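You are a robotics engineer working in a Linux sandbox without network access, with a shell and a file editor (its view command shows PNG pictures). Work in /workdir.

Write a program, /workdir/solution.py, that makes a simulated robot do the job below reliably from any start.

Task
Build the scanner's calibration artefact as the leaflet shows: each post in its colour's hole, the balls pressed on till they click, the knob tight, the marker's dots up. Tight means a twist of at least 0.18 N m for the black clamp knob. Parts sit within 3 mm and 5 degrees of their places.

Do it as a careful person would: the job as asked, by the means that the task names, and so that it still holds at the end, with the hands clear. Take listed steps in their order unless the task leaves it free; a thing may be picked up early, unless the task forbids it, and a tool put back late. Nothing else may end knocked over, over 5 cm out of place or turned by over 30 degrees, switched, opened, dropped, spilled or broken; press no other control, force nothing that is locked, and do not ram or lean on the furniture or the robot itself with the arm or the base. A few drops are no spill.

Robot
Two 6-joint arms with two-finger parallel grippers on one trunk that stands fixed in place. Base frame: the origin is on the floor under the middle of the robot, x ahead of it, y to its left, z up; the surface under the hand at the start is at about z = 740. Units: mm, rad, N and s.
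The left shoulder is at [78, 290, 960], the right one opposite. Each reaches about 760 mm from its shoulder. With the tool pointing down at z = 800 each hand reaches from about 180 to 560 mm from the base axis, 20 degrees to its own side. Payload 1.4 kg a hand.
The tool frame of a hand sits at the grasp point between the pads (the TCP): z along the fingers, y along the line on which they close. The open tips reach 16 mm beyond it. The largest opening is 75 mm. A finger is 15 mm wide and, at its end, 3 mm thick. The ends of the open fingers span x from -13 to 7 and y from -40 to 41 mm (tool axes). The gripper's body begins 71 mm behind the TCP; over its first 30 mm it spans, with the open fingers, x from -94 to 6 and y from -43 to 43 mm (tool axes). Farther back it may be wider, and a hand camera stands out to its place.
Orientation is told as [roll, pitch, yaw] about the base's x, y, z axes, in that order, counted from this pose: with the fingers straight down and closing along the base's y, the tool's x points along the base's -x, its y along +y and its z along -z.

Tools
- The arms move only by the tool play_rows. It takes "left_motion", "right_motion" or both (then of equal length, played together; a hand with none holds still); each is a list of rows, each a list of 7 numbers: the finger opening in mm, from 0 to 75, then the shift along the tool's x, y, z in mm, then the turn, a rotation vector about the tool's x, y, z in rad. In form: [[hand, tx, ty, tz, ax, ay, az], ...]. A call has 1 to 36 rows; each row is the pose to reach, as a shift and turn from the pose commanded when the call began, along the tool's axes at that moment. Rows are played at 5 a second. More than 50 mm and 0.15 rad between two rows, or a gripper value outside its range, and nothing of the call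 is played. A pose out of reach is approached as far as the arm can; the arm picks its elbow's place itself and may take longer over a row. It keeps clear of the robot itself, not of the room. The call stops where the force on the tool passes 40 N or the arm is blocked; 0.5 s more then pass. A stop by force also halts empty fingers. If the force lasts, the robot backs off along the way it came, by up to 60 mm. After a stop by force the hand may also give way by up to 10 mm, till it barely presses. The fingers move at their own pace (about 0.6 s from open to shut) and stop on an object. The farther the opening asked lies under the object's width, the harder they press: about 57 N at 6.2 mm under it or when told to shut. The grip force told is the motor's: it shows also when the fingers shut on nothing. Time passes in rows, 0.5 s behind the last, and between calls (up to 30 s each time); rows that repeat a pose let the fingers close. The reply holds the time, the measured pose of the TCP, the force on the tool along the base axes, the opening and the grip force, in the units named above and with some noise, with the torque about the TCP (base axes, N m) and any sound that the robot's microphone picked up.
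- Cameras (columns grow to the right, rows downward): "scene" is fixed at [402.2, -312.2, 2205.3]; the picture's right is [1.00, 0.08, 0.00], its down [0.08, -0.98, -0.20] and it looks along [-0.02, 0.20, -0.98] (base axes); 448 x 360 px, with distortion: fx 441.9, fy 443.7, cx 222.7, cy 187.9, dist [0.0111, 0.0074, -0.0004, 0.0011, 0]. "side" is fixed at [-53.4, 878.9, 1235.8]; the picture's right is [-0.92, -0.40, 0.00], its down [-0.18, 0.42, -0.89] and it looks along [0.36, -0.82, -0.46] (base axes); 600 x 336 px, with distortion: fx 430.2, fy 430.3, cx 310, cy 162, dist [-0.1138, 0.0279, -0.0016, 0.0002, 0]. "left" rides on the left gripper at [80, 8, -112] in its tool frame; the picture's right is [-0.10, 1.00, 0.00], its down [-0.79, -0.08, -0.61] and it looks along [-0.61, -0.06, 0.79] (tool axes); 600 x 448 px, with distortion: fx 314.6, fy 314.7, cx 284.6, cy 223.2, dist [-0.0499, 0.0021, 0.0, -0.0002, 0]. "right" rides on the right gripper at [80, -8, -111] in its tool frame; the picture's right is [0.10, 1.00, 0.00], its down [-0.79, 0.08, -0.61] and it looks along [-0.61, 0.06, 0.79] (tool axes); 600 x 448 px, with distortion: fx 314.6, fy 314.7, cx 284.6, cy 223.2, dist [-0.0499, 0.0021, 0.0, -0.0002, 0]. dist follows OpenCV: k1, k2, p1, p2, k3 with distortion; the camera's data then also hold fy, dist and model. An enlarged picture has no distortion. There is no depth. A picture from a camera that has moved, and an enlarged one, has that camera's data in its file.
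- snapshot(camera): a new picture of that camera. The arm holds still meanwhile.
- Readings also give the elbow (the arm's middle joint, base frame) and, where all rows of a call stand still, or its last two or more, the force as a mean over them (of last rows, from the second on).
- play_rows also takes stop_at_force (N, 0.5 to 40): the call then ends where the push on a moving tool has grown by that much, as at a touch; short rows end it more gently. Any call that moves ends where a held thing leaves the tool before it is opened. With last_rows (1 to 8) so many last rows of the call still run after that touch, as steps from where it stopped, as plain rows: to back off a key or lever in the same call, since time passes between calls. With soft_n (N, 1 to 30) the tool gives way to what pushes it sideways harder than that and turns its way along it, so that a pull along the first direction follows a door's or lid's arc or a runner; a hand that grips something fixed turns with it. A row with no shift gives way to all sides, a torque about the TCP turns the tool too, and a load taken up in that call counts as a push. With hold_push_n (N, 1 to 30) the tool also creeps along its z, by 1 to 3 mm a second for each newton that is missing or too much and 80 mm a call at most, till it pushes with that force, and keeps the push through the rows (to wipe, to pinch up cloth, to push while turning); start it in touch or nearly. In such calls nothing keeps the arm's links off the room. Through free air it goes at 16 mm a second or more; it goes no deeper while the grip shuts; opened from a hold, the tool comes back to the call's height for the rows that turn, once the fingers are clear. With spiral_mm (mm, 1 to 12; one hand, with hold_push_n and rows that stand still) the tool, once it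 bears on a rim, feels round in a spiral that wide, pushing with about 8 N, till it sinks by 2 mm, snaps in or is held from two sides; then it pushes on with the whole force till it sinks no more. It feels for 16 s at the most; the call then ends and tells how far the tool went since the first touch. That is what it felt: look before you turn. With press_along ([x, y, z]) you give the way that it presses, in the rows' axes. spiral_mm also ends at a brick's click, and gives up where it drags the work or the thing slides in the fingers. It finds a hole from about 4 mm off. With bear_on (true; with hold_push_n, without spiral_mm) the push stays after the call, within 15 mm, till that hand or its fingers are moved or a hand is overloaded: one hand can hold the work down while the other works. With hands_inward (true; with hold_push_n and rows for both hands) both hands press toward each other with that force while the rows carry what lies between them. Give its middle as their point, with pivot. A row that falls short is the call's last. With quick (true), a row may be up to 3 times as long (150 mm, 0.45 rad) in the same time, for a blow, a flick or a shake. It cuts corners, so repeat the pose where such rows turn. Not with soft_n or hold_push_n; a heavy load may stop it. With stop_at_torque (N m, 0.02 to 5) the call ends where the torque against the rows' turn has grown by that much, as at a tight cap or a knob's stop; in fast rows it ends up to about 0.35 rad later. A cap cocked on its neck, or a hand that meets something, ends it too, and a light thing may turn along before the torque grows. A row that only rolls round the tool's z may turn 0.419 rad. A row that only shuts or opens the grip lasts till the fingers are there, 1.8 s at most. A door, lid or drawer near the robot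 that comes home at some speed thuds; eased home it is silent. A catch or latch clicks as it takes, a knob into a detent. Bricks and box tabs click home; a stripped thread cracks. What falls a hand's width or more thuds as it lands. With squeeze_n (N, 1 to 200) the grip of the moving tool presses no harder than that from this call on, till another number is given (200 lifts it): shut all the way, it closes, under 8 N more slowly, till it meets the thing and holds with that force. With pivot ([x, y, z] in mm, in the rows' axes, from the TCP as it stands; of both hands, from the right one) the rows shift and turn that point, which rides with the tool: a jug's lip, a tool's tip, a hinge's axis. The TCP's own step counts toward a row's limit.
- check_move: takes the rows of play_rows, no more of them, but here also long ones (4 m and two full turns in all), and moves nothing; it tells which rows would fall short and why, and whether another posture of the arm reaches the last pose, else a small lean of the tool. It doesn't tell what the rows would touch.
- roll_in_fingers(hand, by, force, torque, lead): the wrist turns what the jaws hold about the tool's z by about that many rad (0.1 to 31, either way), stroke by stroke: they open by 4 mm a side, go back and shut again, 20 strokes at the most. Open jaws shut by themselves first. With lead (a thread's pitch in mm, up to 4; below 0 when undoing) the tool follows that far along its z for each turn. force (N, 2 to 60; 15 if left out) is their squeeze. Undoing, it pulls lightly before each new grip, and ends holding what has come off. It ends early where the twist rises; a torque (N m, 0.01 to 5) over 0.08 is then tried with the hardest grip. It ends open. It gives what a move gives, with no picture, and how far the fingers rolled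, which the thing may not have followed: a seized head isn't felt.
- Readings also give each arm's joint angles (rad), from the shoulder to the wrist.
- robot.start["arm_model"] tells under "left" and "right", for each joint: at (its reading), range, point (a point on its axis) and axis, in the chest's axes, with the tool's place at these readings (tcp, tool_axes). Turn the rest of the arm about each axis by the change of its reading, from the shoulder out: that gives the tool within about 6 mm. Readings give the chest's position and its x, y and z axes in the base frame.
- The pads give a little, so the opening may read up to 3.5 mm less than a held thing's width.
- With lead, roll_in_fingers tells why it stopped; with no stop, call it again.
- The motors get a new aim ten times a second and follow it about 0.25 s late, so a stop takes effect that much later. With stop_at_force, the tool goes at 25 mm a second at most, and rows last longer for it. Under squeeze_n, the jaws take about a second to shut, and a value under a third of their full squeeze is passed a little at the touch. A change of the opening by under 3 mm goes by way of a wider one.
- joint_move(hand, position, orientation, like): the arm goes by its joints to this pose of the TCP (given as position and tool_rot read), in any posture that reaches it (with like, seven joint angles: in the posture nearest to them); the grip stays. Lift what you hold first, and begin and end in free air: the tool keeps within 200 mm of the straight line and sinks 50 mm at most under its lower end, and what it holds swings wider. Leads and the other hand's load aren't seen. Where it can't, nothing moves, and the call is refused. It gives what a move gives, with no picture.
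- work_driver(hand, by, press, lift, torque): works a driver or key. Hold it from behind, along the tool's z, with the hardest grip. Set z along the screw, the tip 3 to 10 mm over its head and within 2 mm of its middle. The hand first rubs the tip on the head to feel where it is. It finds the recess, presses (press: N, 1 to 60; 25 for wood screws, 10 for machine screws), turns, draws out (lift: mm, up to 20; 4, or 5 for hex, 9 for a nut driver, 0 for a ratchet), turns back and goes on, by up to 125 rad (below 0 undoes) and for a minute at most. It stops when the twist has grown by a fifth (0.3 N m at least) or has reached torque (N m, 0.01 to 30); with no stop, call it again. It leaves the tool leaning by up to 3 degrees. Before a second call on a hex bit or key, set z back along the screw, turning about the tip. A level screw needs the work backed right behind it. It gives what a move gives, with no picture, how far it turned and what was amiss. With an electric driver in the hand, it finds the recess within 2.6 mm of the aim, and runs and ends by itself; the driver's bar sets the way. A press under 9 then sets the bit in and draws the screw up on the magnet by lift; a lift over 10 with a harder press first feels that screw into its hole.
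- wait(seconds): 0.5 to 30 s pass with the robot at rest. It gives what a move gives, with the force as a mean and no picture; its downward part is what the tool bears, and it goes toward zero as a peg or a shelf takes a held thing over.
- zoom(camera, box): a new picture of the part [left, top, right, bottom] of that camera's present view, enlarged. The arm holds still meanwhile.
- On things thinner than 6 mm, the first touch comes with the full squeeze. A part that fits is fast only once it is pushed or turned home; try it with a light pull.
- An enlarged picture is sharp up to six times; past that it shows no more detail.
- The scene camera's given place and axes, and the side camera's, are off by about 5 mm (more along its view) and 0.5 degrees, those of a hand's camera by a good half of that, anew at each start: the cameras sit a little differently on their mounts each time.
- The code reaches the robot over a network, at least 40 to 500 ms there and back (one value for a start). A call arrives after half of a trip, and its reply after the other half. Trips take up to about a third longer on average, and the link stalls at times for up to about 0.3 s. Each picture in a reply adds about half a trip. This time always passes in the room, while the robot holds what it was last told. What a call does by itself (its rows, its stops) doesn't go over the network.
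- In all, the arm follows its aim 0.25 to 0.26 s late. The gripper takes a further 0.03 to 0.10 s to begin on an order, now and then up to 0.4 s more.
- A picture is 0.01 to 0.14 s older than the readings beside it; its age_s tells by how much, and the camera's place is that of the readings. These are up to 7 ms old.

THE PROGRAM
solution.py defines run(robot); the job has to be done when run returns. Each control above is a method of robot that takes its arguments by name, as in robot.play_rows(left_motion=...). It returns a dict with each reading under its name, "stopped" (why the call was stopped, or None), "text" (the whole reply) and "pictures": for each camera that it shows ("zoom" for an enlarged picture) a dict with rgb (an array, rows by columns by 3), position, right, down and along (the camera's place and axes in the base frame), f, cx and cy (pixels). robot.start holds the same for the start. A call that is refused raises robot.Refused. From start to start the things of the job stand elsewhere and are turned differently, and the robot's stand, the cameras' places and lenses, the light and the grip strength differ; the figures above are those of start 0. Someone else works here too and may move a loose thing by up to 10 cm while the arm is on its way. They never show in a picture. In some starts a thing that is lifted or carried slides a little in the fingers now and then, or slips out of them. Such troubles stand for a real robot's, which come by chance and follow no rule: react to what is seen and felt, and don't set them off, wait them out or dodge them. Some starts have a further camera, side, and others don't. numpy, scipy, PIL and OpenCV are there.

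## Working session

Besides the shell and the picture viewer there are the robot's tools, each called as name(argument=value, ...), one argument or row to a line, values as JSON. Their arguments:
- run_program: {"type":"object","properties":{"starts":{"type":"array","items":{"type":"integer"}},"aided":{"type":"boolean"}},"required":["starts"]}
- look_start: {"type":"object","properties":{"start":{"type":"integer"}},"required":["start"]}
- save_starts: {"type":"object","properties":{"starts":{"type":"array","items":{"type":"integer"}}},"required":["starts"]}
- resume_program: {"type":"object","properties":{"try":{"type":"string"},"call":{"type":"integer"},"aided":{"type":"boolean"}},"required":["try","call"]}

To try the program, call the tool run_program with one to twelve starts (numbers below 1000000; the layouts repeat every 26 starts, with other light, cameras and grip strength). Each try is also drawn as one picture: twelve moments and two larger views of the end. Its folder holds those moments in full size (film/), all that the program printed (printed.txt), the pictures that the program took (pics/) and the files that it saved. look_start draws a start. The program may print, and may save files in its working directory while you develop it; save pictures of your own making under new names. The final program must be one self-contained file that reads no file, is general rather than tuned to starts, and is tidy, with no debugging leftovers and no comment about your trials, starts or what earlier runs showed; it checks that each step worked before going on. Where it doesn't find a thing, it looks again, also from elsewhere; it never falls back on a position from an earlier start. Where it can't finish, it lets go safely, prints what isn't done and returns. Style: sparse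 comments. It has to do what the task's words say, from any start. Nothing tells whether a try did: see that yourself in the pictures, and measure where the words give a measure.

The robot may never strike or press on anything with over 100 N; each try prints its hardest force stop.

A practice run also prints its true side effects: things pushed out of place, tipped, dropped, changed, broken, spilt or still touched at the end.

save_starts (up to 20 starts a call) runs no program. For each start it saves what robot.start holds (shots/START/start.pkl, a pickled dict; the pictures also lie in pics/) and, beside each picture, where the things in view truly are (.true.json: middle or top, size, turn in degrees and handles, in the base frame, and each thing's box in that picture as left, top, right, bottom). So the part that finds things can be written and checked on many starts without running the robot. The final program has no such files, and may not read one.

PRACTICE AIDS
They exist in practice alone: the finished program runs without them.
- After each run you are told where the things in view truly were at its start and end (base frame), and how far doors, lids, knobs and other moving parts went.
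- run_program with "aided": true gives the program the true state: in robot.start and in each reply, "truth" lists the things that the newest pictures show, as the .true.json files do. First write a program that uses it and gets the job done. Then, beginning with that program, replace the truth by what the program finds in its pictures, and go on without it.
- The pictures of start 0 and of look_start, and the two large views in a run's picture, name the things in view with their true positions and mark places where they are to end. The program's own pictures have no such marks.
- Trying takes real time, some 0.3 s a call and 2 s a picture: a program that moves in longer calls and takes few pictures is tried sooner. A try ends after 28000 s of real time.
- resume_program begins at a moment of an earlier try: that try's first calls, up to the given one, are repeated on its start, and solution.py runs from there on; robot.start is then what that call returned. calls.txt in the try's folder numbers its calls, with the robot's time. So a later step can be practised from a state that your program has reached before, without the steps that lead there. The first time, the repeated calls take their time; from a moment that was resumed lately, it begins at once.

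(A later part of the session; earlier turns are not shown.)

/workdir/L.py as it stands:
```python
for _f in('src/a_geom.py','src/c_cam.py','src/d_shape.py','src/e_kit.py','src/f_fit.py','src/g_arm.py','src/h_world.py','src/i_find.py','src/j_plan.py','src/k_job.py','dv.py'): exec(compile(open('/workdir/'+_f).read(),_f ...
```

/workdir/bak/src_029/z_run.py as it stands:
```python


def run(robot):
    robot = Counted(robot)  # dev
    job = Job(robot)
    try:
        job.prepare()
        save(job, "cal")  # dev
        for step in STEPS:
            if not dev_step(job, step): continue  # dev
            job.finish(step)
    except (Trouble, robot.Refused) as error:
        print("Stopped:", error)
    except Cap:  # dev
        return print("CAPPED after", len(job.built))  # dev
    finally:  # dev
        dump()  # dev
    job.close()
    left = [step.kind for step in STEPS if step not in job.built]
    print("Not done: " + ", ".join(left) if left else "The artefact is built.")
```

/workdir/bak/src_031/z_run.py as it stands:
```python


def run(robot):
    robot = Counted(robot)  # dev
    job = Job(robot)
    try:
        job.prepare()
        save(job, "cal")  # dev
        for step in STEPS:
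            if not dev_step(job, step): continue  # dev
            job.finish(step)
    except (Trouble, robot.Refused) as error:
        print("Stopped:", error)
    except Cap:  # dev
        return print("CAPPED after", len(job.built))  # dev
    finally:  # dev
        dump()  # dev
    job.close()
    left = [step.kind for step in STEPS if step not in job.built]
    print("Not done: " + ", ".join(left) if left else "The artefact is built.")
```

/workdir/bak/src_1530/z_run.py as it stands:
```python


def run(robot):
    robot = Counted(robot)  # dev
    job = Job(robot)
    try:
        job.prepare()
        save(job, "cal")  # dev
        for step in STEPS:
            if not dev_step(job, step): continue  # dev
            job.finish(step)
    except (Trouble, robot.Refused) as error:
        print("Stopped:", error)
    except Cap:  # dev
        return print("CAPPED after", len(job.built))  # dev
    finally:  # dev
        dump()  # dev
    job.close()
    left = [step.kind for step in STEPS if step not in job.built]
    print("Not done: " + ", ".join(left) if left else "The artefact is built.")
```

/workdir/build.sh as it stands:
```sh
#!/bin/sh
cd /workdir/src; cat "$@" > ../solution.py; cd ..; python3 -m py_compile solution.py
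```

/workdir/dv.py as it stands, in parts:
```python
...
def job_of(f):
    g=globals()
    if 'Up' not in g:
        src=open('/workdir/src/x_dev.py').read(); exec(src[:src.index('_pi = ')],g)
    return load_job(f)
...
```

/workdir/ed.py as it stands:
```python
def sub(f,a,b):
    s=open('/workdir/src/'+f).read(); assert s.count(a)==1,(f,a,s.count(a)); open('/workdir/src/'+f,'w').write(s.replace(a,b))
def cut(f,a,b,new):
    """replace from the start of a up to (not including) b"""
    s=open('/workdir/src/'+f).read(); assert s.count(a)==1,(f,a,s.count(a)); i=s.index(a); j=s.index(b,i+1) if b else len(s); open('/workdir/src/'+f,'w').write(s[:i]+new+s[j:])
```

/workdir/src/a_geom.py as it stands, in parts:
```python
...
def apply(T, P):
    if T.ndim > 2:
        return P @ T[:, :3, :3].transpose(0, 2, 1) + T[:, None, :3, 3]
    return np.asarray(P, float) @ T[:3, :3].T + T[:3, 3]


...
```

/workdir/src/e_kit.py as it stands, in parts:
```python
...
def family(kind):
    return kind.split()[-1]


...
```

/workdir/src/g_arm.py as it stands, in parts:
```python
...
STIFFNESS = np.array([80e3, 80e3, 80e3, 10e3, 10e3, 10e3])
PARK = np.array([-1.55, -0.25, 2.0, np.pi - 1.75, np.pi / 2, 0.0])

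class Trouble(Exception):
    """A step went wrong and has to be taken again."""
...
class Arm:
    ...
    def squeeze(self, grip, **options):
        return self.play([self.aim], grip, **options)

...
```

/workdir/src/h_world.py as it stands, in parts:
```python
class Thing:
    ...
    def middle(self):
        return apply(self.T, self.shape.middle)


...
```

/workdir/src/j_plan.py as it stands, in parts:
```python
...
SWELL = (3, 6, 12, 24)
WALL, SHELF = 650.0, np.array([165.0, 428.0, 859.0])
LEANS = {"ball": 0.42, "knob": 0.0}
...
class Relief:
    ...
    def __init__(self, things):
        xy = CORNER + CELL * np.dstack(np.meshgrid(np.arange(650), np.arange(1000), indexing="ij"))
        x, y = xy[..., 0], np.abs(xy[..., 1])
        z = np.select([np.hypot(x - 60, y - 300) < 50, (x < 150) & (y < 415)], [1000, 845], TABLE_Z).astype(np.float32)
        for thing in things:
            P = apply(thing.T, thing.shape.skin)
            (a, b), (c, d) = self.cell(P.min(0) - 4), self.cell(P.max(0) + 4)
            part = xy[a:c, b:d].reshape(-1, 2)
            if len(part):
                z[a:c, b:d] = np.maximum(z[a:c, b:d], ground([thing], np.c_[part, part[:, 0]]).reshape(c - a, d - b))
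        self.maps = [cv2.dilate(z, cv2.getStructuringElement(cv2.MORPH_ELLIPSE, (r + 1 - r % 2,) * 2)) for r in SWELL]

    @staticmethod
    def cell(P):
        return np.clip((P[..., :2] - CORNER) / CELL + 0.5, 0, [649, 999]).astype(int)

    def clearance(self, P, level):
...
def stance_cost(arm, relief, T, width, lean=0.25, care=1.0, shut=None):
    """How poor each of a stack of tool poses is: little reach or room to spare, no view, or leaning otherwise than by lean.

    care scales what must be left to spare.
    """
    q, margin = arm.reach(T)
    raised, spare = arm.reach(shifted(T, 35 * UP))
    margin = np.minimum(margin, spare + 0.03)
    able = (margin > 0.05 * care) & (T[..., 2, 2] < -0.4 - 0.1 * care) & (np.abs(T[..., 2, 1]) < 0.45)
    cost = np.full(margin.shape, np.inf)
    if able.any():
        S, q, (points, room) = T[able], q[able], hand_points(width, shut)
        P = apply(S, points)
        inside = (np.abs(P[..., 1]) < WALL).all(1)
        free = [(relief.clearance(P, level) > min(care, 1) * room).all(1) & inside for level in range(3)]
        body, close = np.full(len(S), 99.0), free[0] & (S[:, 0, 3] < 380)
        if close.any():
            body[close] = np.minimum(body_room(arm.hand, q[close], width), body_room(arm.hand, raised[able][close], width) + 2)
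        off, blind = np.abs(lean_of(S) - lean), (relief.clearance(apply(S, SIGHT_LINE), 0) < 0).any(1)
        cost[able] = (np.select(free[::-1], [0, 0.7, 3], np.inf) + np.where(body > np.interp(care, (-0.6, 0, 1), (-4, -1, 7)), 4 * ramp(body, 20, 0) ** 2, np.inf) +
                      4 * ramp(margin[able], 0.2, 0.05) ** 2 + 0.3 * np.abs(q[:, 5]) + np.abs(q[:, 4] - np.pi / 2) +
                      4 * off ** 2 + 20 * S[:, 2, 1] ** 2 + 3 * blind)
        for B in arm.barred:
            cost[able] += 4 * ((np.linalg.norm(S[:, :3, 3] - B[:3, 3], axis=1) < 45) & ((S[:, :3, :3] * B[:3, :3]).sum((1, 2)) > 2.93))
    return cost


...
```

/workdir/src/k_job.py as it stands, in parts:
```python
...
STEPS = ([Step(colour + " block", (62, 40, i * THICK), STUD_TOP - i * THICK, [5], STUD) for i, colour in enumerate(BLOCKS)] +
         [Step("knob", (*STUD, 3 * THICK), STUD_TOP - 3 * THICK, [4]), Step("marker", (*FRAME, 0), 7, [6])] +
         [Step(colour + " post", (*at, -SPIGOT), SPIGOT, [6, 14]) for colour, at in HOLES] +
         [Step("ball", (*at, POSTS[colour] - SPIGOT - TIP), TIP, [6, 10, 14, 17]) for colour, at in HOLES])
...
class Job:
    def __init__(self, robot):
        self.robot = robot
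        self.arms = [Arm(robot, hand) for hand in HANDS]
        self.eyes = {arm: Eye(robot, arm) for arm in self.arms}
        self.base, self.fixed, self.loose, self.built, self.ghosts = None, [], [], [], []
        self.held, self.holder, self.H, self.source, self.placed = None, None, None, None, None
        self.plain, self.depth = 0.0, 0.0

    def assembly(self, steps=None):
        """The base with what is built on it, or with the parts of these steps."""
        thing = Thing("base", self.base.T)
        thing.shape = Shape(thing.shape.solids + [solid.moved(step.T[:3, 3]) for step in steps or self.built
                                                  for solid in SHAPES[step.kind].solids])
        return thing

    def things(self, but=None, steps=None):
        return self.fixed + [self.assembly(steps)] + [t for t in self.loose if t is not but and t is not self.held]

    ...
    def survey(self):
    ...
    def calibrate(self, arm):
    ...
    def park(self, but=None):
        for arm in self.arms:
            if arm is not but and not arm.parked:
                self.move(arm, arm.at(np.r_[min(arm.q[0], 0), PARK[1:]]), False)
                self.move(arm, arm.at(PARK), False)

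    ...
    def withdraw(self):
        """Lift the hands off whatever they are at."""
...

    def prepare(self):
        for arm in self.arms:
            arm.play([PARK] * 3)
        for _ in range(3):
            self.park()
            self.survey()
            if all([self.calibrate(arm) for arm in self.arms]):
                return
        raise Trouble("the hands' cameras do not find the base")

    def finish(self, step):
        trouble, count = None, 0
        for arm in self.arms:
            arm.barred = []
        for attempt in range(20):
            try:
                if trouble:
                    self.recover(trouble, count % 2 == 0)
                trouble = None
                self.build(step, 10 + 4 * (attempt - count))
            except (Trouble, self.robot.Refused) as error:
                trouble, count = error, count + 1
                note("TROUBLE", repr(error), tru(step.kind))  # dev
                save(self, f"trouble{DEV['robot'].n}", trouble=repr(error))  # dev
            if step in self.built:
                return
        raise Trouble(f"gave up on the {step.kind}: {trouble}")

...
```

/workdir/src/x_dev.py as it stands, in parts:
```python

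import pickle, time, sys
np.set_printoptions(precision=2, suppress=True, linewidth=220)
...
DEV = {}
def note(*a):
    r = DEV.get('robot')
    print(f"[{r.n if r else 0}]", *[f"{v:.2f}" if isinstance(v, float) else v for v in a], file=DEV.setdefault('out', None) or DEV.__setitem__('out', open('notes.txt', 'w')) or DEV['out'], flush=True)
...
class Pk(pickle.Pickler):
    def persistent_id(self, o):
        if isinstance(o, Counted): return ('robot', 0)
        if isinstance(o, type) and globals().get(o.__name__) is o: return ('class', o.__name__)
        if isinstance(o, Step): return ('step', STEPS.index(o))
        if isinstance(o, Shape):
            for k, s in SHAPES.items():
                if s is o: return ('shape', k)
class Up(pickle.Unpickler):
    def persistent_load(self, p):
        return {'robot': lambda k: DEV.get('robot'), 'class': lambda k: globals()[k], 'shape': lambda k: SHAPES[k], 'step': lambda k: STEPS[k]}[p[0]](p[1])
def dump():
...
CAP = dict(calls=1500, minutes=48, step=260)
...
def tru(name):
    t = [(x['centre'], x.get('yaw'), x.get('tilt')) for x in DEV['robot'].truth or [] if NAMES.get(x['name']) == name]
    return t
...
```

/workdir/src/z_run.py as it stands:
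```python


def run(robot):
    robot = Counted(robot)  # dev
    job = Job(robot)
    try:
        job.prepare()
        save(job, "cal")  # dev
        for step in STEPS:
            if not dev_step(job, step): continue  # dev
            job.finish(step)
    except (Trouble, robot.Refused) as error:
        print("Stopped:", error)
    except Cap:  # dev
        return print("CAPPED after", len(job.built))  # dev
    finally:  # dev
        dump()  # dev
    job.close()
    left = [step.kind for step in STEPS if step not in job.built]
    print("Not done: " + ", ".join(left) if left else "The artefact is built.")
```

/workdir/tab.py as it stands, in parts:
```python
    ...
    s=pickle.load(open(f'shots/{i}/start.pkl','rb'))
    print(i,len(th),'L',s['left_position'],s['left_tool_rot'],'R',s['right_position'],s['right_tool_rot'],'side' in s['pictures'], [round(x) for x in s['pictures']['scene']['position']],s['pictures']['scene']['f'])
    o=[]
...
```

```bash
cd /workdir; python3 - <<'E'
exec(open('ed.py').read())
sub('g_arm.py','PARK = np.array([-1.55, -0.25, 2.0, np.pi - 1.75, np.pi / 2, 0.0])','PARK = np.array([-1.55, -0.45, 2.0, 1.39, np.pi / 2, 0.0])')
sub('j_plan.py','WALL, SHELF = 650.0, np.array([165.0, 428.0, 859.0])','BESIDE, SHELF = 360.0, np.array([165.0, 428.0, 859.0])')
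sub('j_plan.py','''for r in SWELL]

''','''for r in SWELL]
        # The table ends a little way beside the trays, and a wall may stand there.
        trays = [0] + [t.middle[1] for t in things if family(t.kind) == "tray"]
        self.right, self.left = min(trays) - BESIDE, max(trays) + BESIDE

''')
sub('j_plan.py','inside = (np.abs(P[..., 1]) < WALL).all(1)','inside = ((relief.right < P[..., 1]) & (P[..., 1] < relief.left)).all(1)')
sub('k_job.py','''        return self.fixed + [self.assembly(steps)] + [t for t in self.loose if t is not but and t is not self.held]''',
'''        base = [self.assembly(steps)] if self.base else []
        return self.fixed + base + [t for t in self.loose if t is not but and t is not self.held]''')
cut('k_job.py','    def prepare(self):','    def finish(self, step):','''    def prepare(self):
        for _ in range(4):
            try:
                self.park()
                self.survey()
                if all([self.calibrate(arm) for arm in self.arms]):
                    return
            except self.faults:
                note("TROUBLE in prepare")  # dev
                self.withdraw()
        raise Trouble("the hands' cameras do not find the base")

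''')
sub('k_job.py','except (Trouble, self.robot.Refused) as error:\n                trouble, count','except self.faults as error:\n                trouble, count')
sub('k_job.py','''            except (Trouble, self.robot.Refused) as error:
                print("While''','''            except self.faults as error:
                print("While''')
sub('k_job.py','''        self.robot = robot
        self.arms =''','''        self.robot, self.faults = robot, (Trouble, robot.Refused, ValueError, IndexError)
        self.arms =''')
sub('z_run.py','except (Trouble, robot.Refused) as error:','except job.faults as error:')
sub('k_job.py','''                note("TROUBLE", repr(error), tru(step.kind))  # dev''','''                note("TROUBLE", repr(error), tru(step.kind), "" if isinstance(error, Trouble) else traceback.format_exc())  # dev''')
sub('x_dev.py','import pickle, time, sys','import pickle, time, sys, traceback')
sub('x_dev.py',"        if isinstance(o, Counted): return ('robot', 0)","        if isinstance(o, Counted): return ('robot', 0)\n        if isinstance(o, tuple) and o and o[0] is Trouble: return ('faults', 0)")
sub('x_dev.py',"return {'robot': lambda k: DEV.get('robot'),","return {'faults': lambda k: (Trouble, getattr(DEV.get('robot'), 'Refused', Trouble), ValueError, IndexError), 'robot': lambda k: DEV.get('robot'),")
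E
sed -n 95,160p src/a_geom.py; grep -n "SYNC MOVED" runs/031_start42/notes.txt runs/031_start62/notes.txt | cut -c1-120 | head -12
```

```text
def heading(T):
    return float(np.arctan2(T[1, 0], T[0, 0]))


def tool_axes(yaw, lean=0.0, side=0.0):
    """Fingers down, leaning forward by lean about their closing line."""
    return rz(yaw) @ ry(-lean) @ rx(side) @ DOWN


# Arm: yaw, three pitch joints, a sideways joint and a roll.

SIDE = {"left": 1.0, "right": -1.0}
UPPER, FORE, FORE_BEND, WRIST = 264.0, 252.24, 0.2402, 74.0
WRIST_IN_TOOL = np.array([-44.0, 0.0, -166.3])
Q_LOW = np.array([-2.583, -1.536, 0.36, -1.536, 0.035, -2.059])
Q_HIGH = np.array([3.019, 2.059, 3.054, 1.536, 3.107, 2.059])


def arm_frames(hand, q):
    """Points and axes of the six joints, and the tool's pose."""
    s, q = SIDE[hand], np.transpose(q)
    R = rz(-s * q[0])
    foot = np.broadcast_to([60.0, 300.0 * s, 960.0], R.shape[:-1])
    shoulder = foot + 20 * R[..., 0]
    elbow = shoulder + R @ ry(q[1]) @ [0, 0, UPPER]
    knuckle = elbow + R @ ry(q[1] + q[2] - FORE_BEND) @ [0, 0, FORE]
    R4 = R @ ry(q[1] + q[2] + q[3] - np.pi)
    wrist = knuckle - WRIST * R4[..., 2]
    R5 = R4 @ rx(s * (q[4] - np.pi / 2))
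    tool = R5 @ rz(s * q[5]) @ DOWN
    points = np.array([foot, shoulder, elbow, knuckle, wrist, wrist])
    axes = np.array([-s * R[..., 2], R[..., 1], R[..., 1], R[..., 1], s * R4[..., 0], s * R5[..., 2]])
    return points, axes, pose(wrist - tool @ WRIST_IN_TOOL, tool)


def fk(hand, q):
    return arm_frames(hand, q)[2]


def ik(hand, T, offset=0.0):
    """Joint readings for one pose or a stack of poses, and their margin to the joints' ends."""
    s = SIDE[hand]
    R = T[..., :3, :3]
    w = T[..., :3, 3] + R @ WRIST_IN_TOOL - [60.0, 300.0 * s, 960.0]
    yaw = np.arctan2(w[..., 1], w[..., 0])
    c, n = np.cos(yaw)[..., None], np.sin(yaw)[..., None]
    M = R @ DOWN
    row0, row1 = c * M[..., 0, :] + n * M[..., 1, :], c * M[..., 1, :] - n * M[..., 0, :]
    pitch = np.arctan2(row0[..., 2], M[..., 2, 2])
    side = -np.arcsin(np.clip(row1[..., 2], -1, 1))
    roll = np.arctan2(row1[..., 0], row1[..., 1])
    dr = np.hypot(w[..., 0], w[..., 1]) + WRIST * np.sin(pitch) - 20
    dz = w[..., 2] + WRIST * np.cos(pitch)
    cosine = (dr ** 2 + dz ** 2 - UPPER ** 2 - FORE ** 2) / (2 * UPPER * FORE)
    full = np.arccos(np.clip(cosine, -1, 1))
    bend = np.maximum(full, 0.25)
    q1 = np.arctan2(dr, dz) - np.arctan2(FORE * np.sin(bend), UPPER + FORE * np.cos(bend))
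    q2 = bend + FORE_BEND
    q = np.stack([-s * yaw, q1, q2, pitch + np.pi - q1 - q2, s * side + np.pi / 2, s * roll], -1) - offset
    room = np.minimum(q - Q_LOW, Q_HIGH - q)
    bend = np.minimum(full, q[..., 2] - FORE_BEND)
    room[..., 2] = np.minimum((bend - 0.3) / 2 - np.maximum(cosine - 1, 0), room[..., 2])
    return q, room.min(-1)
runs/031_start42/notes.txt:20:[30] SYNC MOVED [-0.06 -0.26  0.66  0.22  0.01  0.11]
runs/031_start42/notes.txt:47:[79] SYNC MOVED [-0.28  0.11 -0.62 -0.03 -0.1  -0.17]
runs/031_start42/notes.txt:79:[126] SYNC MOVED [-0.11 -0.33  0.66  0.13 -0.01 -0.07]
runs/031_start42/notes.txt:108:[167] SYNC MOVED [-0.22  0.02 -0.7   0.17 -0.12 -0.22]
runs/031_start42/notes.txt:147:[221] SYNC MOVED [-0.25 -0.46  0.8   0.01 -0.11 -0.03]
runs/031_start42/notes.txt:167:[257] SYNC MOVED [-0.16  0.28 -0.76 -0.02 -0.12 -0.14]
runs/031_start42/notes.txt:307:[437] SYNC MOVED [-0.24 -0.66  0.71  0.43 -0.01  0.27]
runs/031_start42/notes.txt:541:[742] SYNC MOVED [-0.23  0.41 -0.9  -0.09 -0.09 -0.14]
runs/031_start62/notes.txt:13:[20] SYNC MOVED [ 0.1  -0.19  0.85 -0.29  0.04 -0.01]
runs/031_start62/notes.txt:20:[28] SYNC MOVED [-0.28 -0.21  0.71  0.12  0.07 -0.25]
runs/031_start62/notes.txt:36:[44] SYNC MOVED [-0.1   0.12 -0.79 -0.07 -0.13  0.11]
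runs/031_start62/notes.txt:134:[171] SYNC MOVED [-0.16  0.28 -0.77 -0.18 -0.   -0.34]
```

```bash
cd /workdir; cat > src/y_drop.py <<'E'

# dev only: the program itself lets go of some carried parts, to exercise the recovery
DROPS = {}
_ds = dev_step
def dev_step(job, step):
    if 'job' not in DEV:
        s = DEV['robot'].start
        rng = np.random.default_rng(int(abs(s['left_position'][0] * 1000 + s['right_position'][1] * 10)))
        for i in (rng.choice([0, 1, 2, 4, 4]), 3, rng.integers(5, 10), rng.integers(10, 15)):
            if rng.random() < 0.7: DROPS[int(i)] = rng.random()
        print('drops', {k: round(v, 2) for k, v in DROPS.items()}, end=' ')
        CAP.update(calls=1700, minutes=58, step=330)
    DEV['job'], DEV['step'] = job, STEPS.index(step)
    return _ds(job, step)
_steer = Arm.steer
def _dsteer(self, path, **o):
    job = DEV.get('job')
    if job and job.held and job.holder is self and sys._getframe(1).f_code.co_name == 'move' and DEV['step'] in DROPS:
        k = 1 + int(DROPS.pop(DEV['step']) * (len(path) - 2))
        _steer(self, path[:k])
        note('DROP', job.held.kind, apply(self.T @ job.H, job.held.shape.middle))
        self.squeeze(min(75, self.width + 6)); self.squeeze(0.0)
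        path = path[k:]
    return _steer(self, path, **o)
Arm.steer = _dsteer
E
./build.sh $(cat lib.txt) z_run.py; python3 mock.py 0 140; ./build.sh $(cat lib.txt) y_drop.py z_run.py; python3 mock.py 0 60; tail -5 /tmp/mock/notes.txt | cut -c1-150
```

```text
0:54 1:48 CAPPED after 2
140 calls 252.1 s 25 cpu
CAPPED after 0
60 calls 126.7 s 11 cpu
[54] sight grey block 0.70 [0. 0. 0.] [0. 0. 0.]
[54] level 0.03 0.94 True
[58] sight grey block 0.70 [0. 0. 0.] [-0.  0. -0.]
[58] around [ 0. -0.  0.  0. -0. -0.] 99
[60] shut 53.00 [ 0.08 -0.    0.    0.    0.34 -0.  ]
```

```bash
cd /workdir; sed -i "s/if 'job' not in DEV:/if 'step' not in DEV:/" src/y_drop.py; ./build.sh $(cat lib.txt) y_drop.py z_run.py; timeout 100 python3 mock.py 3 60; grep -n "DROP" /tmp/mock/notes.txt; tail -3 /tmp/mock/notes.txt | cut -c1-150
```

```text
97:[143] DROP knob [526.59 316.58 817.64]
381:[576] DROP marker [384.89 -82.04 813.01]
460:[671] DROP yellow post [498.51  27.11 833.48]
[1066] put down [ 335.   -375.    746.19] 1.00 False -12.03
[1069] plan ball 1.00 0.81 right True (array([ 325., -372.,  766.]), 18)
[1071] sight ball 0.70 [0. 0. 0.] [ 0. -0.  0.]
```

run_program(
  starts=[59,41,85,67,55,56,57,60,61,65,66,70],
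  aided=true,
)

```text
start 59: the program ran to its end; ended at 1510 s after 599 calls; force stops 0; side effects: ca nut is still touched; picture: runs/032_start59/film.png
truly, at the start (base frame, mm): artefact base middle [319.0, 81.0, 775.0], turned 179.0 degrees; long post middle [452.0, 420.0, 796.0], turned -86.0 degrees; medium post middle [446.0, 495.0, 785.0], turned -86.0 degrees; short post middle [218.0, 216.0, 766.0], turned -117.0 degrees; medium post middle [458.0, 346.0, 785.0], turned -86.0 degrees; short post middle [270.0, 220.0, 766.0], turned 178.0 degrees; large step block middle [220.0, 455.0, 753.0], turned -127.0 degrees; medium step block middle [471.0, 221.0, 746.0], turned -104.0 degrees; small step block middle [434.0, -73.0, 752.0], turned -94.0 degrees; dot marker block middle [262.0, -371.0, 751.0], turned 4.0 degrees; reference ball middle [214.0, -34.0, 758.0], turned 88.0 degrees; reference ball middle [552.0, -65.0, 758.0], turned 81.0 degrees; reference ball middle [327.0, -175.0, 766.0], turned -43.0 degrees; reference ball middle [529.0, -163.0, 758.0], turned -70.0 degrees; reference ball middle [376.0, -297.0, 766.0], turned -58.0 degrees; black clamp knob middle [376.0, 299.0, 760.0], turned 24.0 degrees
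truly, at the end (base frame, mm): artefact base middle [319.0, 81.0, 775.0], turned 179.0 degrees; long post middle [452.0, 420.0, 796.0], turned -86.0 degrees; medium post middle [446.0, 495.0, 785.0], turned -86.0 degrees; short post middle [218.0, 216.0, 766.0], turned -117.0 degrees; medium post middle [458.0, 346.0, 785.0], turned -86.0 degrees; short post middle [270.0, 220.0, 766.0], turned 178.0 degrees; large step block middle [256.0, 43.0, 768.0], turned 178.0 degrees; medium step block middle [256.0, 43.0, 780.0], turned 179.0 degrees; small step block middle [256.0, 43.0, 792.0], turned -1.0 degrees; dot marker block middle [262.0, -371.0, 751.0], turned 4.0 degrees; reference ball middle [214.0, -34.0, 758.0], turned 88.0 degrees; reference ball middle [552.0, -65.0, 758.0], turned 81.0 degrees; reference ball middle [327.0, -175.0, 766.0], turned -43.0 degrees; reference ball middle [529.0, -163.0, 758.0], turned -70.0 degrees; reference ball middle [376.0, -297.0, 766.0], turned -58.0 degrees; black clamp knob middle [268.0, 42.0, 810.0], turned -88.0 degrees
drops {3: 0.66, 11: 0.18} 0:44 1:34 2:57 CAPPED after 3

start 41: the program ran to its end; ended at 1662 s after 585 calls; force stops 0; side effects: none; picture: runs/032_start41/film.png
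truly, at the start (base frame, mm): artefact base middle [455.0, 133.0, 775.0], turned -92.0 degrees; long post middle [488.0, 408.0, 796.0], turned -91.0 degrees; medium post middle [490.0, 483.0, 785.0], turned -91.0 degrees; short post middle [371.0, 431.0, 774.0], turned -15.0 degrees; medium post middle [487.0, 333.0, 785.0], turned -91.0 degrees; short post middle [231.0, 448.0, 766.0], turned 26.0 degrees; large step block middle [575.0, 408.0, 751.0], turned -153.0 degrees; medium step block middle [263.0, 145.0, 746.0], turned 110.0 degrees; small step block middle [274.0, -60.0, 750.0], turned 141.0 degrees; dot marker block middle [328.0, -221.0, 759.0], turned 52.0 degrees; reference ball middle [572.0, -81.0, 758.0], turned -114.0 degrees; reference ball middle [314.0, -138.0, 766.0], turned 139.0 degrees; reference ball middle [390.0, -309.0, 766.0], turned -9.0 degrees; reference ball middle [389.0, -108.0, 766.0], turned -70.0 degrees; reference ball middle [629.0, -219.0, 758.0], turned -144.0 degrees; black clamp knob middle [327.0, 246.0, 752.0], turned 163.0 degrees
truly, at the end (base frame, mm): artefact base middle [455.0, 133.0, 775.0], turned -92.0 degrees; long post middle [488.0, 408.0, 796.0], turned -91.0 degrees; medium post middle [490.0, 483.0, 785.0], turned -91.0 degrees; short post middle [371.0, 431.0, 774.0], turned -15.0 degrees; medium post middle [487.0, 333.0, 785.0], turned -91.0 degrees; short post middle [231.0, 448.0, 766.0], turned 26.0 degrees; large step block middle [492.0, 70.0, 768.0], turned 88.0 degrees; medium step block middle [493.0, 70.0, 780.0], turned 88.0 degrees; small step block middle [493.0, 70.0, 792.0], turned 88.0 degrees; dot marker block middle [328.0, -221.0, 759.0], turned 52.0 degrees; reference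 ball middle [572.0, -81.0, 758.0], turned -114.0 degrees; reference ball middle [314.0, -138.0, 766.0], turned 139.0 degrees; reference ball middle [390.0, -309.0, 766.0], turned -9.0 degrees; reference ball middle [389.0, -108.0, 766.0], turned -70.0 degrees; reference ball middle [629.0, -219.0, 758.0], turned -144.0 degrees; black clamp knob middle [493.0, 81.0, 812.0], turned -117.0 degrees
drops {0: 0.3, 3: 0.91, 9: 0.11, 10: 0.44} 0:102 1:36 2:53 CAPPED after 3

start 85: the program did not end by itself; ended at 1218 s after 596 calls; force stops 0; side effects: none; picture: runs/032_start85/film.png
truly, at the start (base frame, mm): artefact base middle [319.0, 81.0, 775.0], turned 179.0 degrees; long post middle [452.0, 420.0, 796.0], turned -86.0 degrees; medium post middle [446.0, 495.0, 785.0], turned -86.0 degrees; short post middle [218.0, 216.0, 766.0], turned -117.0 degrees; medium post middle [458.0, 346.0, 785.0], turned -86.0 degrees; short post middle [270.0, 220.0, 766.0], turned 178.0 degrees; large step block middle [220.0, 455.0, 753.0], turned -127.0 degrees; medium step block middle [471.0, 221.0, 746.0], turned -104.0 degrees; small step block middle [434.0, -73.0, 752.0], turned -94.0 degrees; dot marker block middle [262.0, -371.0, 751.0], turned 4.0 degrees; reference ball middle [214.0, -34.0, 758.0], turned 88.0 degrees; reference ball middle [552.0, -65.0, 758.0], turned 81.0 degrees; reference ball middle [327.0, -175.0, 766.0], turned -43.0 degrees; reference ball middle [529.0, -163.0, 758.0], turned -70.0 degrees; reference ball middle [376.0, -297.0, 766.0], turned -58.0 degrees; black clamp knob middle [376.0, 299.0, 760.0], turned 24.0 degrees
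truly, at the end (base frame, mm): artefact base middle [319.0, 81.0, 775.0], turned 179.0 degrees; long post middle [452.0, 420.0, 796.0], turned -86.0 degrees; medium post middle [340.0, 29.0, 786.0], turned -163.0 degrees; short post middle [332.0, 133.0, 775.0], turned -150.0 degrees; medium post middle [464.0, 278.0, 752.0], turned -133.0 degrees; short post middle [376.0, 80.0, 775.0], turned -154.0 degrees; large step block middle [256.0, 43.0, 768.0], turned 179.0 degrees; medium step block middle [256.0, 43.0, 780.0], turned 179.0 degrees; small step block middle [256.0, 42.0, 792.0], turned 179.0 degrees; dot marker block middle [258.0, 122.0, 773.0], turned 179.0 degrees; reference ball middle [214.0, -34.0, 758.0], turned 88.0 degrees; reference ball middle [552.0, -65.0, 758.0], turned 81.0 degrees; reference ball middle [327.0, -175.0, 766.0], turned -43.0 degrees; reference ball middle [529.0, -163.0, 758.0], turned -70.0 degrees; reference ball middle [376.0, -297.0, 766.0], turned -58.0 degrees; black clamp knob middle [268.0, 42.0, 810.0], turned -94.0 degrees
drops {2: 0.2, 3: 0.05, 8: 0.31, 12: 0.06} 0:40 1:37 2:79 3:213 4:38 5:40 6:31 7:37

start 67: the program ran to its end; ended at 1423 s after 617 calls; force stops 0; side effects: none; picture: runs/032_start67/film.png
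truly, at the start (base frame, mm): artefact base middle [455.0, 132.0, 775.0], turned -92.0 degrees; long post middle [489.0, 407.0, 796.0], turned -91.0 degrees; medium post middle [490.0, 482.0, 785.0], turned -91.0 degrees; short post middle [371.0, 431.0, 774.0], turned -15.0 degrees; medium post middle [487.0, 332.0, 785.0], turned -91.0 degrees; short post middle [231.0, 448.0, 766.0], turned 26.0 degrees; large step block middle [575.0, 408.0, 751.0], turned -153.0 degrees; medium step block middle [263.0, 145.0, 746.0], turned 110.0 degrees; small step block middle [274.0, -60.0, 750.0], turned 141.0 degrees; dot marker block middle [328.0, -221.0, 759.0], turned 52.0 degrees; reference ball middle [572.0, -81.0, 758.0], turned -114.0 degrees; reference ball middle [314.0, -138.0, 766.0], turned 139.0 degrees; reference ball middle [389.0, -309.0, 766.0], turned -9.0 degrees; reference ball middle [389.0, -108.0, 766.0], turned -70.0 degrees; reference ball middle [629.0, -219.0, 758.0], turned -144.0 degrees; black clamp knob middle [327.0, 246.0, 752.0], turned 163.0 degrees
truly, at the end (base frame, mm): artefact base middle [455.0, 132.0, 775.0], turned -92.0 degrees; long post middle [489.0, 407.0, 796.0], turned -91.0 degrees; medium post middle [490.0, 482.0, 785.0], turned -91.0 degrees; short post middle [520.0, 279.0, 748.0], turned -91.0 degrees; medium post middle [487.0, 332.0, 785.0], turned -91.0 degrees; short post middle [456.0, 190.0, 775.0], turned -78.0 degrees; large step block middle [493.0, 70.0, 768.0], turned 88.0 degrees; medium step block middle [493.0, 70.0, 780.0], turned 88.0 degrees; small step block middle [493.0, 69.0, 792.0], turned -92.0 degrees; dot marker block middle [413.0, 72.0, 773.0], turned -2.0 degrees; reference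 ball middle [572.0, -81.0, 758.0], turned -114.0 degrees; reference ball middle [314.0, -138.0, 766.0], turned 139.0 degrees; reference ball middle [389.0, -309.0, 766.0], turned -9.0 degrees; reference ball middle [389.0, -108.0, 766.0], turned -70.0 degrees; reference ball middle [629.0, -219.0, 758.0], turned -144.0 degrees; black clamp knob middle [493.0, 81.0, 810.0], turned 82.0 degrees
drops {2: 0.1, 3: 0.12, 5: 0.69, 11: 0.82} 0:36 1:60 2:84 3:213 4:51 5:96 CAPPED after 6

start 55: the simulator could not run this start; take another

start 56: the simulator could not run this start; take another

start 57: the program ran to its end; ended at 1530 s after 668 calls; force stops 0; side effects: none; picture: runs/032_start57/film.png
truly, at the start (base frame, mm): artefact base middle [426.0, 20.0, 775.0], turned -81.0 degrees; long post middle [482.0, 305.0, 796.0], turned -90.0 degrees; medium post middle [482.0, 380.0, 785.0], turned -90.0 degrees; short post middle [585.0, 174.0, 766.0], turned 163.0 degrees; medium post middle [482.0, 230.0, 785.0], turned -90.0 degrees; short post middle [631.0, 365.0, 766.0], turned 25.0 degrees; large step block middle [260.0, 198.0, 754.0], turned 152.0 degrees; medium step block middle [250.0, -130.0, 746.0], turned -81.0 degrees; small step block middle [501.0, -183.0, 754.0], turned -136.0 degrees; dot marker block middle [335.0, -486.0, 751.0], turned 22.0 degrees; reference ball middle [242.0, 89.0, 758.0], turned -33.0 degrees; reference ball middle [565.0, -76.0, 758.0], turned -104.0 degrees; reference ball middle [221.0, -266.0, 758.0], turned -145.0 degrees; reference ball middle [328.0, -152.0, 758.0], turned 97.0 degrees; reference ball middle [467.0, -299.0, 766.0], turned -26.0 degrees; black clamp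 knob middle [344.0, 472.0, 752.0], turned 62.0 degrees
truly, at the end (base frame, mm): artefact base middle [426.0, 20.0, 775.0], turned -81.0 degrees; long post middle [482.0, 305.0, 796.0], turned -90.0 degrees; medium post middle [345.0, 550.0, 748.0], turned -31.0 degrees; short post middle [416.0, 77.0, 775.0], turned 144.0 degrees; medium post middle [474.0, 51.0, 786.0], turned -125.0 degrees; short post middle [372.0, 24.0, 775.0], turned -25.0 degrees; large step block middle [475.0, -34.0, 768.0], turned 99.0 degrees; medium step block middle [476.0, -34.0, 780.0], turned -80.0 degrees; small step block middle [476.0, -34.0, 792.0], turned -81.0 degrees; dot marker block middle [397.0, -48.0, 773.0], turned 99.0 degrees; reference ball middle [242.0, 89.0, 758.0], turned -33.0 degrees; reference ball middle [565.0, -76.0, 758.0], turned -104.0 degrees; reference ball middle [221.0, -266.0, 758.0], turned -145.0 degrees; reference ball middle [328.0, -152.0, 758.0], turned 97.0 degrees; reference ball middle [467.0, -299.0, 766.0], turned -26.0 degrees; black clamp knob middle [474.0, -22.0, 810.0], turned -47.0 degrees
drops {0: 0.13, 7: 0.17, 11: 0.27} 0:91 1:82 2:59 3:199 4:36 5:34 6:58 7:72 CAPPED after 8

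start 60: the program ran to its end; ended at 1446 s after 629 calls; force stops 0; side effects: none; picture: runs/032_start60/film.png
truly, at the start (base frame, mm): artefact base middle [313.0, 44.0, 775.0], turned -4.0 degrees; long post middle [456.0, 320.0, 796.0], turned -87.0 degrees; medium post middle [453.0, 395.0, 785.0], turned -87.0 degrees; short post middle [382.0, 166.0, 766.0], turned -46.0 degrees; medium post middle [460.0, 245.0, 785.0], turned -87.0 degrees; short post middle [220.0, 165.0, 766.0], turned -177.0 degrees; large step block middle [236.0, 373.0, 754.0], turned -169.0 degrees; medium step block middle [350.0, 489.0, 746.0], turned 171.0 degrees; small step block middle [302.0, -102.0, 746.0], turned 4.0 degrees; dot marker block middle [508.0, -216.0, 756.0], turned 160.0 degrees; reference ball middle [206.0, -150.0, 758.0], turned -147.0 degrees; reference ball middle [536.0, -281.0, 758.0], turned -55.0 degrees; reference ball middle [258.0, -475.0, 758.0], turned -178.0 degrees; reference ball middle [340.0, -307.0, 766.0], turned -103.0 degrees; reference ball middle [211.0, -263.0, 766.0], turned -39.0 degrees; black clamp knob middle [542.0, 47.0, 752.0], turned 89.0 degrees
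truly, at the end (base frame, mm): artefact base middle [313.0, 44.0, 775.0], turned -4.0 degrees; long post middle [456.0, 320.0, 796.0], turned -87.0 degrees; medium post middle [493.0, 404.0, 756.0], turned 180.0 degrees; short post middle [256.0, 47.0, 775.0], turned -111.0 degrees; medium post middle [294.0, 97.0, 786.0], turned -136.0 degrees; short post middle [298.0, -8.0, 775.0], turned -105.0 degrees; large step block middle [377.0, 79.0, 768.0], turned 176.0 degrees; medium step block middle [377.0, 79.0, 780.0], turned 176.0 degrees; small step block middle [377.0, 80.0, 792.0], turned -4.0 degrees; dot marker block middle [372.0, 0.0, 773.0], turned -94.0 degrees; reference ball middle [206.0, -150.0, 758.0], turned -147.0 degrees; reference ball middle [536.0, -281.0, 758.0], turned -55.0 degrees; reference ball middle [258.0, -475.0, 758.0], turned -178.0 degrees; reference ball middle [340.0, -307.0, 766.0], turned -103.0 degrees; reference ball middle [211.0, -263.0, 766.0], turned -39.0 degrees; black clamp knob middle [365.0, 80.0, 810.0], turned 13.0 degrees
drops {3: 0.28, 7: 0.66, 10: 0.45} 0:41 1:31 2:63 3:215 4:45 5:47 6:41 7:87 CAPPED after 8

start 61: the program ran to its end; ended at 1452 s after 559 calls; force stops 0; side effects: none; picture: runs/032_start61/film.png
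truly, at the start (base frame, mm): artefact base middle [551.0, 61.0, 775.0], turned -97.0 degrees; long post middle [552.0, 340.0, 796.0], turned -92.0 degrees; medium post middle [554.0, 415.0, 785.0], turned -92.0 degrees; short post middle [479.0, 246.0, 774.0], turned 71.0 degrees; medium post middle [549.0, 265.0, 785.0], turned -92.0 degrees; short post middle [444.0, 229.0, 774.0], turned -144.0 degrees; large step block middle [350.0, 238.0, 754.0], turned 79.0 degrees; medium step block middle [470.0, 550.0, 746.0], turned -11.0 degrees; small step block middle [372.0, -85.0, 746.0], turned -40.0 degrees; dot marker block middle [547.0, -431.0, 751.0], turned 36.0 degrees; reference ball middle [566.0, -226.0, 766.0], turned -147.0 degrees; reference ball middle [368.0, -220.0, 766.0], turned -80.0 degrees; reference ball middle [661.0, -357.0, 758.0], turned 163.0 degrees; reference ball middle [494.0, -100.0, 758.0], turned 97.0 degrees; reference ball middle [314.0, -466.0, 754.0], turned -27.0 degrees; black clamp knob middle [299.0, 36.0, 752.0], turned 19.0 degrees
truly, at the end (base frame, mm): artefact base middle [551.0, 61.0, 775.0], turned -97.0 degrees; long post middle [552.0, 340.0, 796.0], turned -92.0 degrees; medium post middle [554.0, 415.0, 785.0], turned -92.0 degrees; short post middle [479.0, 246.0, 774.0], turned 71.0 degrees; medium post middle [550.0, 265.0, 785.0], turned -92.0 degrees; short post middle [444.0, 229.0, 774.0], turned -144.0 degrees; large step block middle [583.0, -6.0, 768.0], turned 83.0 degrees; medium step block middle [584.0, -6.0, 780.0], turned 83.0 degrees; small step block middle [583.0, -5.0, 792.0], turned 83.0 degrees; dot marker block middle [547.0, -431.0, 751.0], turned 36.0 degrees; reference ball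 middle [566.0, -226.0, 766.0], turned -147.0 degrees; reference ball middle [368.0, -220.0, 766.0], turned -80.0 degrees; reference ball middle [661.0, -357.0, 758.0], turned 163.0 degrees; reference ball middle [499.0, -94.0, 758.0], turned 96.0 degrees; reference ball middle [314.0, -466.0, 754.0], turned -27.0 degrees; black clamp knob middle [489.0, -19.0, 781.0], turned 41.0 degrees
drops {0: 0.79, 3: 0.63, 13: 0.16} 0:134 1:67 2:84 CAPPED after 3

start 65: the program ran to its end; ended at 1552 s after 611 calls; force stops 0; side effects: none; picture: runs/032_start65/film.png
truly, at the start (base frame, mm): artefact base middle [461.0, 25.0, 775.0], turned -76.0 degrees; long post middle [484.0, 307.0, 796.0], turned -89.0 degrees; medium post middle [482.0, 382.0, 785.0], turned -89.0 degrees; short post middle [426.0, 410.0, 774.0], turned 119.0 degrees; medium post middle [486.0, 232.0, 785.0], turned -89.0 degrees; short post middle [469.0, 340.0, 774.0], turned -112.0 degrees; large step block middle [556.0, 444.0, 751.0], turned 165.0 degrees; medium step block middle [324.0, 399.0, 754.0], turned -19.0 degrees; small step block middle [338.0, -349.0, 754.0], turned -61.0 degrees; dot marker block middle [269.0, -58.0, 751.0], turned -16.0 degrees; reference ball middle [294.0, -129.0, 758.0], turned 73.0 degrees; reference ball middle [447.0, -418.0, 766.0], turned -151.0 degrees; reference ball middle [417.0, -148.0, 758.0], turned -127.0 degrees; reference ball middle [604.0, -190.0, 758.0], turned -30.0 degrees; reference ball middle [534.0, -393.0, 766.0], turned 124.0 degrees; black clamp knob middle [399.0, 354.0, 760.0], turned 130.0 degrees
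truly, at the end (base frame, mm): artefact base middle [461.0, 25.0, 775.0], turned -76.0 degrees; long post middle [485.0, 306.0, 796.0], turned -88.0 degrees; medium post middle [482.0, 381.0, 785.0], turned -88.0 degrees; short post middle [425.0, 408.0, 774.0], turned 119.0 degrees; medium post middle [487.0, 231.0, 785.0], turned -88.0 degrees; short post middle [469.0, 338.0, 774.0], turned -112.0 degrees; large step block middle [515.0, -25.0, 768.0], turned 104.0 degrees; medium step block middle [515.0, -25.0, 780.0], turned -76.0 degrees; small step block middle [515.0, -25.0, 792.0], turned 106.0 degrees; dot marker block middle [355.0, -101.0, 751.0], turned 10.0 degrees; reference ball middle [294.0, -129.0, 758.0], turned 73.0 degrees; reference ball middle [447.0, -418.0, 766.0], turned -151.0 degrees; reference ball middle [417.0, -148.0, 758.0], turned -127.0 degrees; reference ball middle [604.0, -190.0, 758.0], turned -30.0 degrees; reference ball middle [534.0, -393.0, 766.0], turned 124.0 degrees; black clamp knob middle [512.0, -13.0, 810.0], turned 69.0 degrees
drops {4: 0.68, 3: 0.55} 0:41 1:38 2:85 3:288 CAPPED after 4

start 66: the program ran to its end; ended at 1685 s after 724 calls; force stops 0; side effects: ca post3 is still touched; picture: runs/032_start66/film.png
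truly, at the start (base frame, mm): artefact base middle [507.0, -66.0, 775.0], turned -97.0 degrees; long post middle [532.0, 205.0, 796.0], turned -90.0 degrees; medium post middle [532.0, 280.0, 785.0], turned -90.0 degrees; short post middle [649.0, 6.0, 766.0], turned -24.0 degrees; medium post middle [532.0, 130.0, 785.0], turned -90.0 degrees; short post middle [419.0, 380.0, 748.0], turned -1.0 degrees; large step block middle [340.0, 337.0, 753.0], turned 55.0 degrees; medium step block middle [347.0, 12.0, 746.0], turned 153.0 degrees; small step block middle [553.0, -367.0, 754.0], turned 77.0 degrees; dot marker block middle [314.0, -177.0, 751.0], turned 59.0 degrees; reference ball middle [544.0, -469.0, 766.0], turned 93.0 degrees; reference ball middle [446.0, -487.0, 766.0], turned -106.0 degrees; reference ball middle [594.0, -249.0, 758.0], turned -16.0 degrees; reference ball middle [640.0, -53.0, 758.0], turned 158.0 degrees; reference ball middle [451.0, -321.0, 766.0], turned 62.0 degrees; black clamp knob middle [524.0, 356.0, 752.0], turned 135.0 degrees
truly, at the end (base frame, mm): artefact base middle [507.0, -66.0, 775.0], turned -97.0 degrees; long post middle [532.0, 205.0, 796.0], turned -90.0 degrees; medium post middle [561.0, -51.0, 786.0], turned -126.0 degrees; short post middle [513.0, -10.0, 775.0], turned 2.0 degrees; medium post middle [466.0, 31.0, 786.0], turned -112.0 degrees; short post middle [457.0, -49.0, 775.0], turned -20.0 degrees; large step block middle [539.0, -133.0, 768.0], turned -97.0 degrees; medium step block middle [539.0, -133.0, 780.0], turned -97.0 degrees; small step block middle [539.0, -133.0, 792.0], turned 83.0 degrees; dot marker block middle [460.0, -123.0, 773.0], turned -97.0 degrees; reference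 ball middle [544.0, -469.0, 766.0], turned 93.0 degrees; reference ball middle [446.0, -487.0, 766.0], turned -106.0 degrees; reference ball middle [594.0, -249.0, 758.0], turned -16.0 degrees; reference ball middle [640.0, -53.0, 758.0], turned 158.0 degrees; reference ball middle [451.0, -321.0, 766.0], turned 62.0 degrees; black clamp knob middle [541.0, -121.0, 810.0], turned 42.0 degrees
drops {4: 0.84, 3: 0.32, 13: 0.47} 0:79 1:35 2:34 3:285 4:65 5:35 6:82 7:47 CAPPED after 8

start 70: the program ran to its end; ended at 1679 s after 622 calls; force stops 0; side effects: none; picture: runs/032_start70/film.png
truly, at the start (base frame, mm): artefact base middle [337.0, 50.0, 775.0], turned 180.0 degrees; long post middle [478.0, 304.0, 796.0], turned -88.0 degrees; medium post middle [475.0, 379.0, 785.0], turned -88.0 degrees; short post middle [577.0, 303.0, 766.0], turned -41.0 degrees; medium post middle [481.0, 229.0, 785.0], turned -88.0 degrees; short post middle [514.0, 479.0, 748.0], turned -180.0 degrees; large step block middle [306.0, 451.0, 751.0], turned 31.0 degrees; medium step block middle [560.0, 210.0, 751.0], turned 176.0 degrees; small step block middle [344.0, -87.0, 746.0], turned -83.0 degrees; dot marker block middle [323.0, -191.0, 758.0], turned 4.0 degrees; reference ball middle [268.0, -115.0, 758.0], turned -146.0 degrees; reference ball middle [228.0, -305.0, 758.0], turned -159.0 degrees; reference ball middle [464.0, -388.0, 766.0], turned -70.0 degrees; reference ball middle [301.0, -290.0, 766.0], turned 61.0 degrees; reference ball middle [577.0, -53.0, 758.0], turned 144.0 degrees; black clamp knob middle [518.0, 304.0, 760.0], turned 13.0 degrees
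truly, at the end (base frame, mm): artefact base middle [337.0, 50.0, 775.0], turned 180.0 degrees; long post middle [478.0, 304.0, 796.0], turned -88.0 degrees; medium post middle [359.0, -2.0, 786.0], turned -147.0 degrees; short post middle [394.0, 50.0, 775.0], turned -72.0 degrees; medium post middle [394.0, 114.0, 770.0], turned -119.0 degrees; short post middle [349.0, 102.0, 775.0], turned 64.0 degrees; large step block middle [276.0, 10.0, 768.0], turned 0.0 degrees; medium step block middle [275.0, 10.0, 780.0], turned 180.0 degrees; small step block middle [275.0, 10.0, 792.0], turned 0.0 degrees; dot marker block middle [275.0, 90.0, 773.0], turned 0.0 degrees; reference ball middle [268.0, -115.0, 758.0], turned -146.0 degrees; reference ball middle [228.0, -305.0, 758.0], turned -159.0 degrees; reference ball middle [464.0, -388.0, 766.0], turned -70.0 degrees; reference ball middle [301.0, -290.0, 766.0], turned 61.0 degrees; reference ball middle [577.0, -53.0, 758.0], turned 144.0 degrees; black clamp knob middle [287.0, 10.0, 810.0], turned -97.0 degrees
drops {4: 0.09, 8: 0.97, 14: 0.73} 0:39 1:34 2:33 3:178 4:97 5:45 6:76 7:40 CAPPED after 8
```

```bash
cd /workdir; uptime; ps aux --sort=-%cpu | head -8 | cut -c1-200; free -m; for r in runs/032_start*; do echo "$r: $(grep STEP $r/notes.txt | awk '{printf "%s%s ", $1,$(NF-1)}')"; done; for r in runs/031_start5[24]; do echo "$r: $(grep STEP $r/notes.txt | awk '{printf "%s%s ", $1,$(NF-1)}')"; done
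```

```text
 18:42:46 up  6:32,  0 users,  load average: 1.39, 11.23, 15.05
USER       PID %CPU %MEM    VSZ   RSS TTY      STAT START   TIME COMMAND
root         1  0.7  0.3  66488 14144 ?        S<Ll 12:09   3:03 /process_api --firecracker-init --addr 0.0.0.0:2024 --max-ws-buffer-size 32768 --block-local-connections --log-vsock-port 5002 --contro
root        51  0.6  0.0      0     0 ?        S    12:09   2:24 [kswapd0]
root     20267  0.4  0.0      0     0 ?        I    18:37   0:01 [kdamond.0]
root      6725  0.0  0.0      0     0 ?        I    18:27   0:00 [kworker/0:0-cgroup_pidlist_destroy]
root      6748  0.0  0.0      0     0 ?        I    18:27   0:00 [kworker/1:2-cgroup_pidlist_destroy]
root      6689  0.0  0.0      0     0 ?        I    18:15   0:01 [kworker/0:2-virtio_vsock]
               total        used        free      shared  buff/cache   available
Mem:            3984         386        3340          13         505        3597
Swap:              0           0           0
runs/032_start41: [42]5.10 [144]9.90 [180]11.40 [233]14.00 
runs/032_start55: [39]5.20 [143]10.40 [182]12.10 [216]13.40 [473]27.30 [507]29.20 [546]31.10 
runs/032_start56: [44]5.10 [127]8.80 [171]10.70 [207]12.40 
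runs/032_start57: [37]5.00 [128]9.40 [210]14.20 [269]16.70 [468]26.60 [504]28.50 [538]30.60 [596]33.60 [668]56.10 
runs/032_start59: [39]4.40 [83]6.40 [117]7.60 [174]9.90 
runs/032_start60: [42]4.80 [83]6.50 [114]7.70 [177]10.40 [392]22.90 [437]25.30 [484]27.50 [525]29.70 [612]47.20 
runs/032_start61: [45]5.10 [179]12.30 [246]15.50 [330]20.10 
runs/032_start65: [41]4.90 [82]6.40 [120]8.10 [205]12.30 [493]26.10 
runs/032_start66: [40]4.90 [119]7.90 [154]9.30 [188]10.70 [473]25.80 [538]28.60 [573]30.10 [655]47.00 [702]56.50 
runs/032_start67: [41]4.80 [77]6.30 [137]10.20 [221]14.20 [434]27.50 [485]30.30 [581]48.30 
runs/032_start70: [40]5.20 [79]6.90 [113]8.50 [146]10.00 [324]21.10 [421]26.00 [466]28.10 [542]34.40 [582]48.30 
runs/032_start85: [40]5.00 [80]6.50 [117]8.00 [196]11.60 [409]23.00 [447]24.70 [487]26.30 [518]27.50 [555]30.00 
runs/031_start52: [36]3.30 [73]4.40 [127]6.70 [165]7.70 [355]13.60 [394]14.60 [431]15.60 [474]17.00 [505]18.00 [538]19.20 [577]20.50 [616]21.70 [652]22.90 [685]24.00 [719]25.10 
runs/031_start54: [39]3.50 [149]7.30 [225]9.40 [263]10.20 [505]19.80 [569]21.80 [606]23.00 [636]23.80 [668]24.90 [719]27.10 [757]28.90 [794]30.50 [824]31.80 [855]33.10 [893]34.60 
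```

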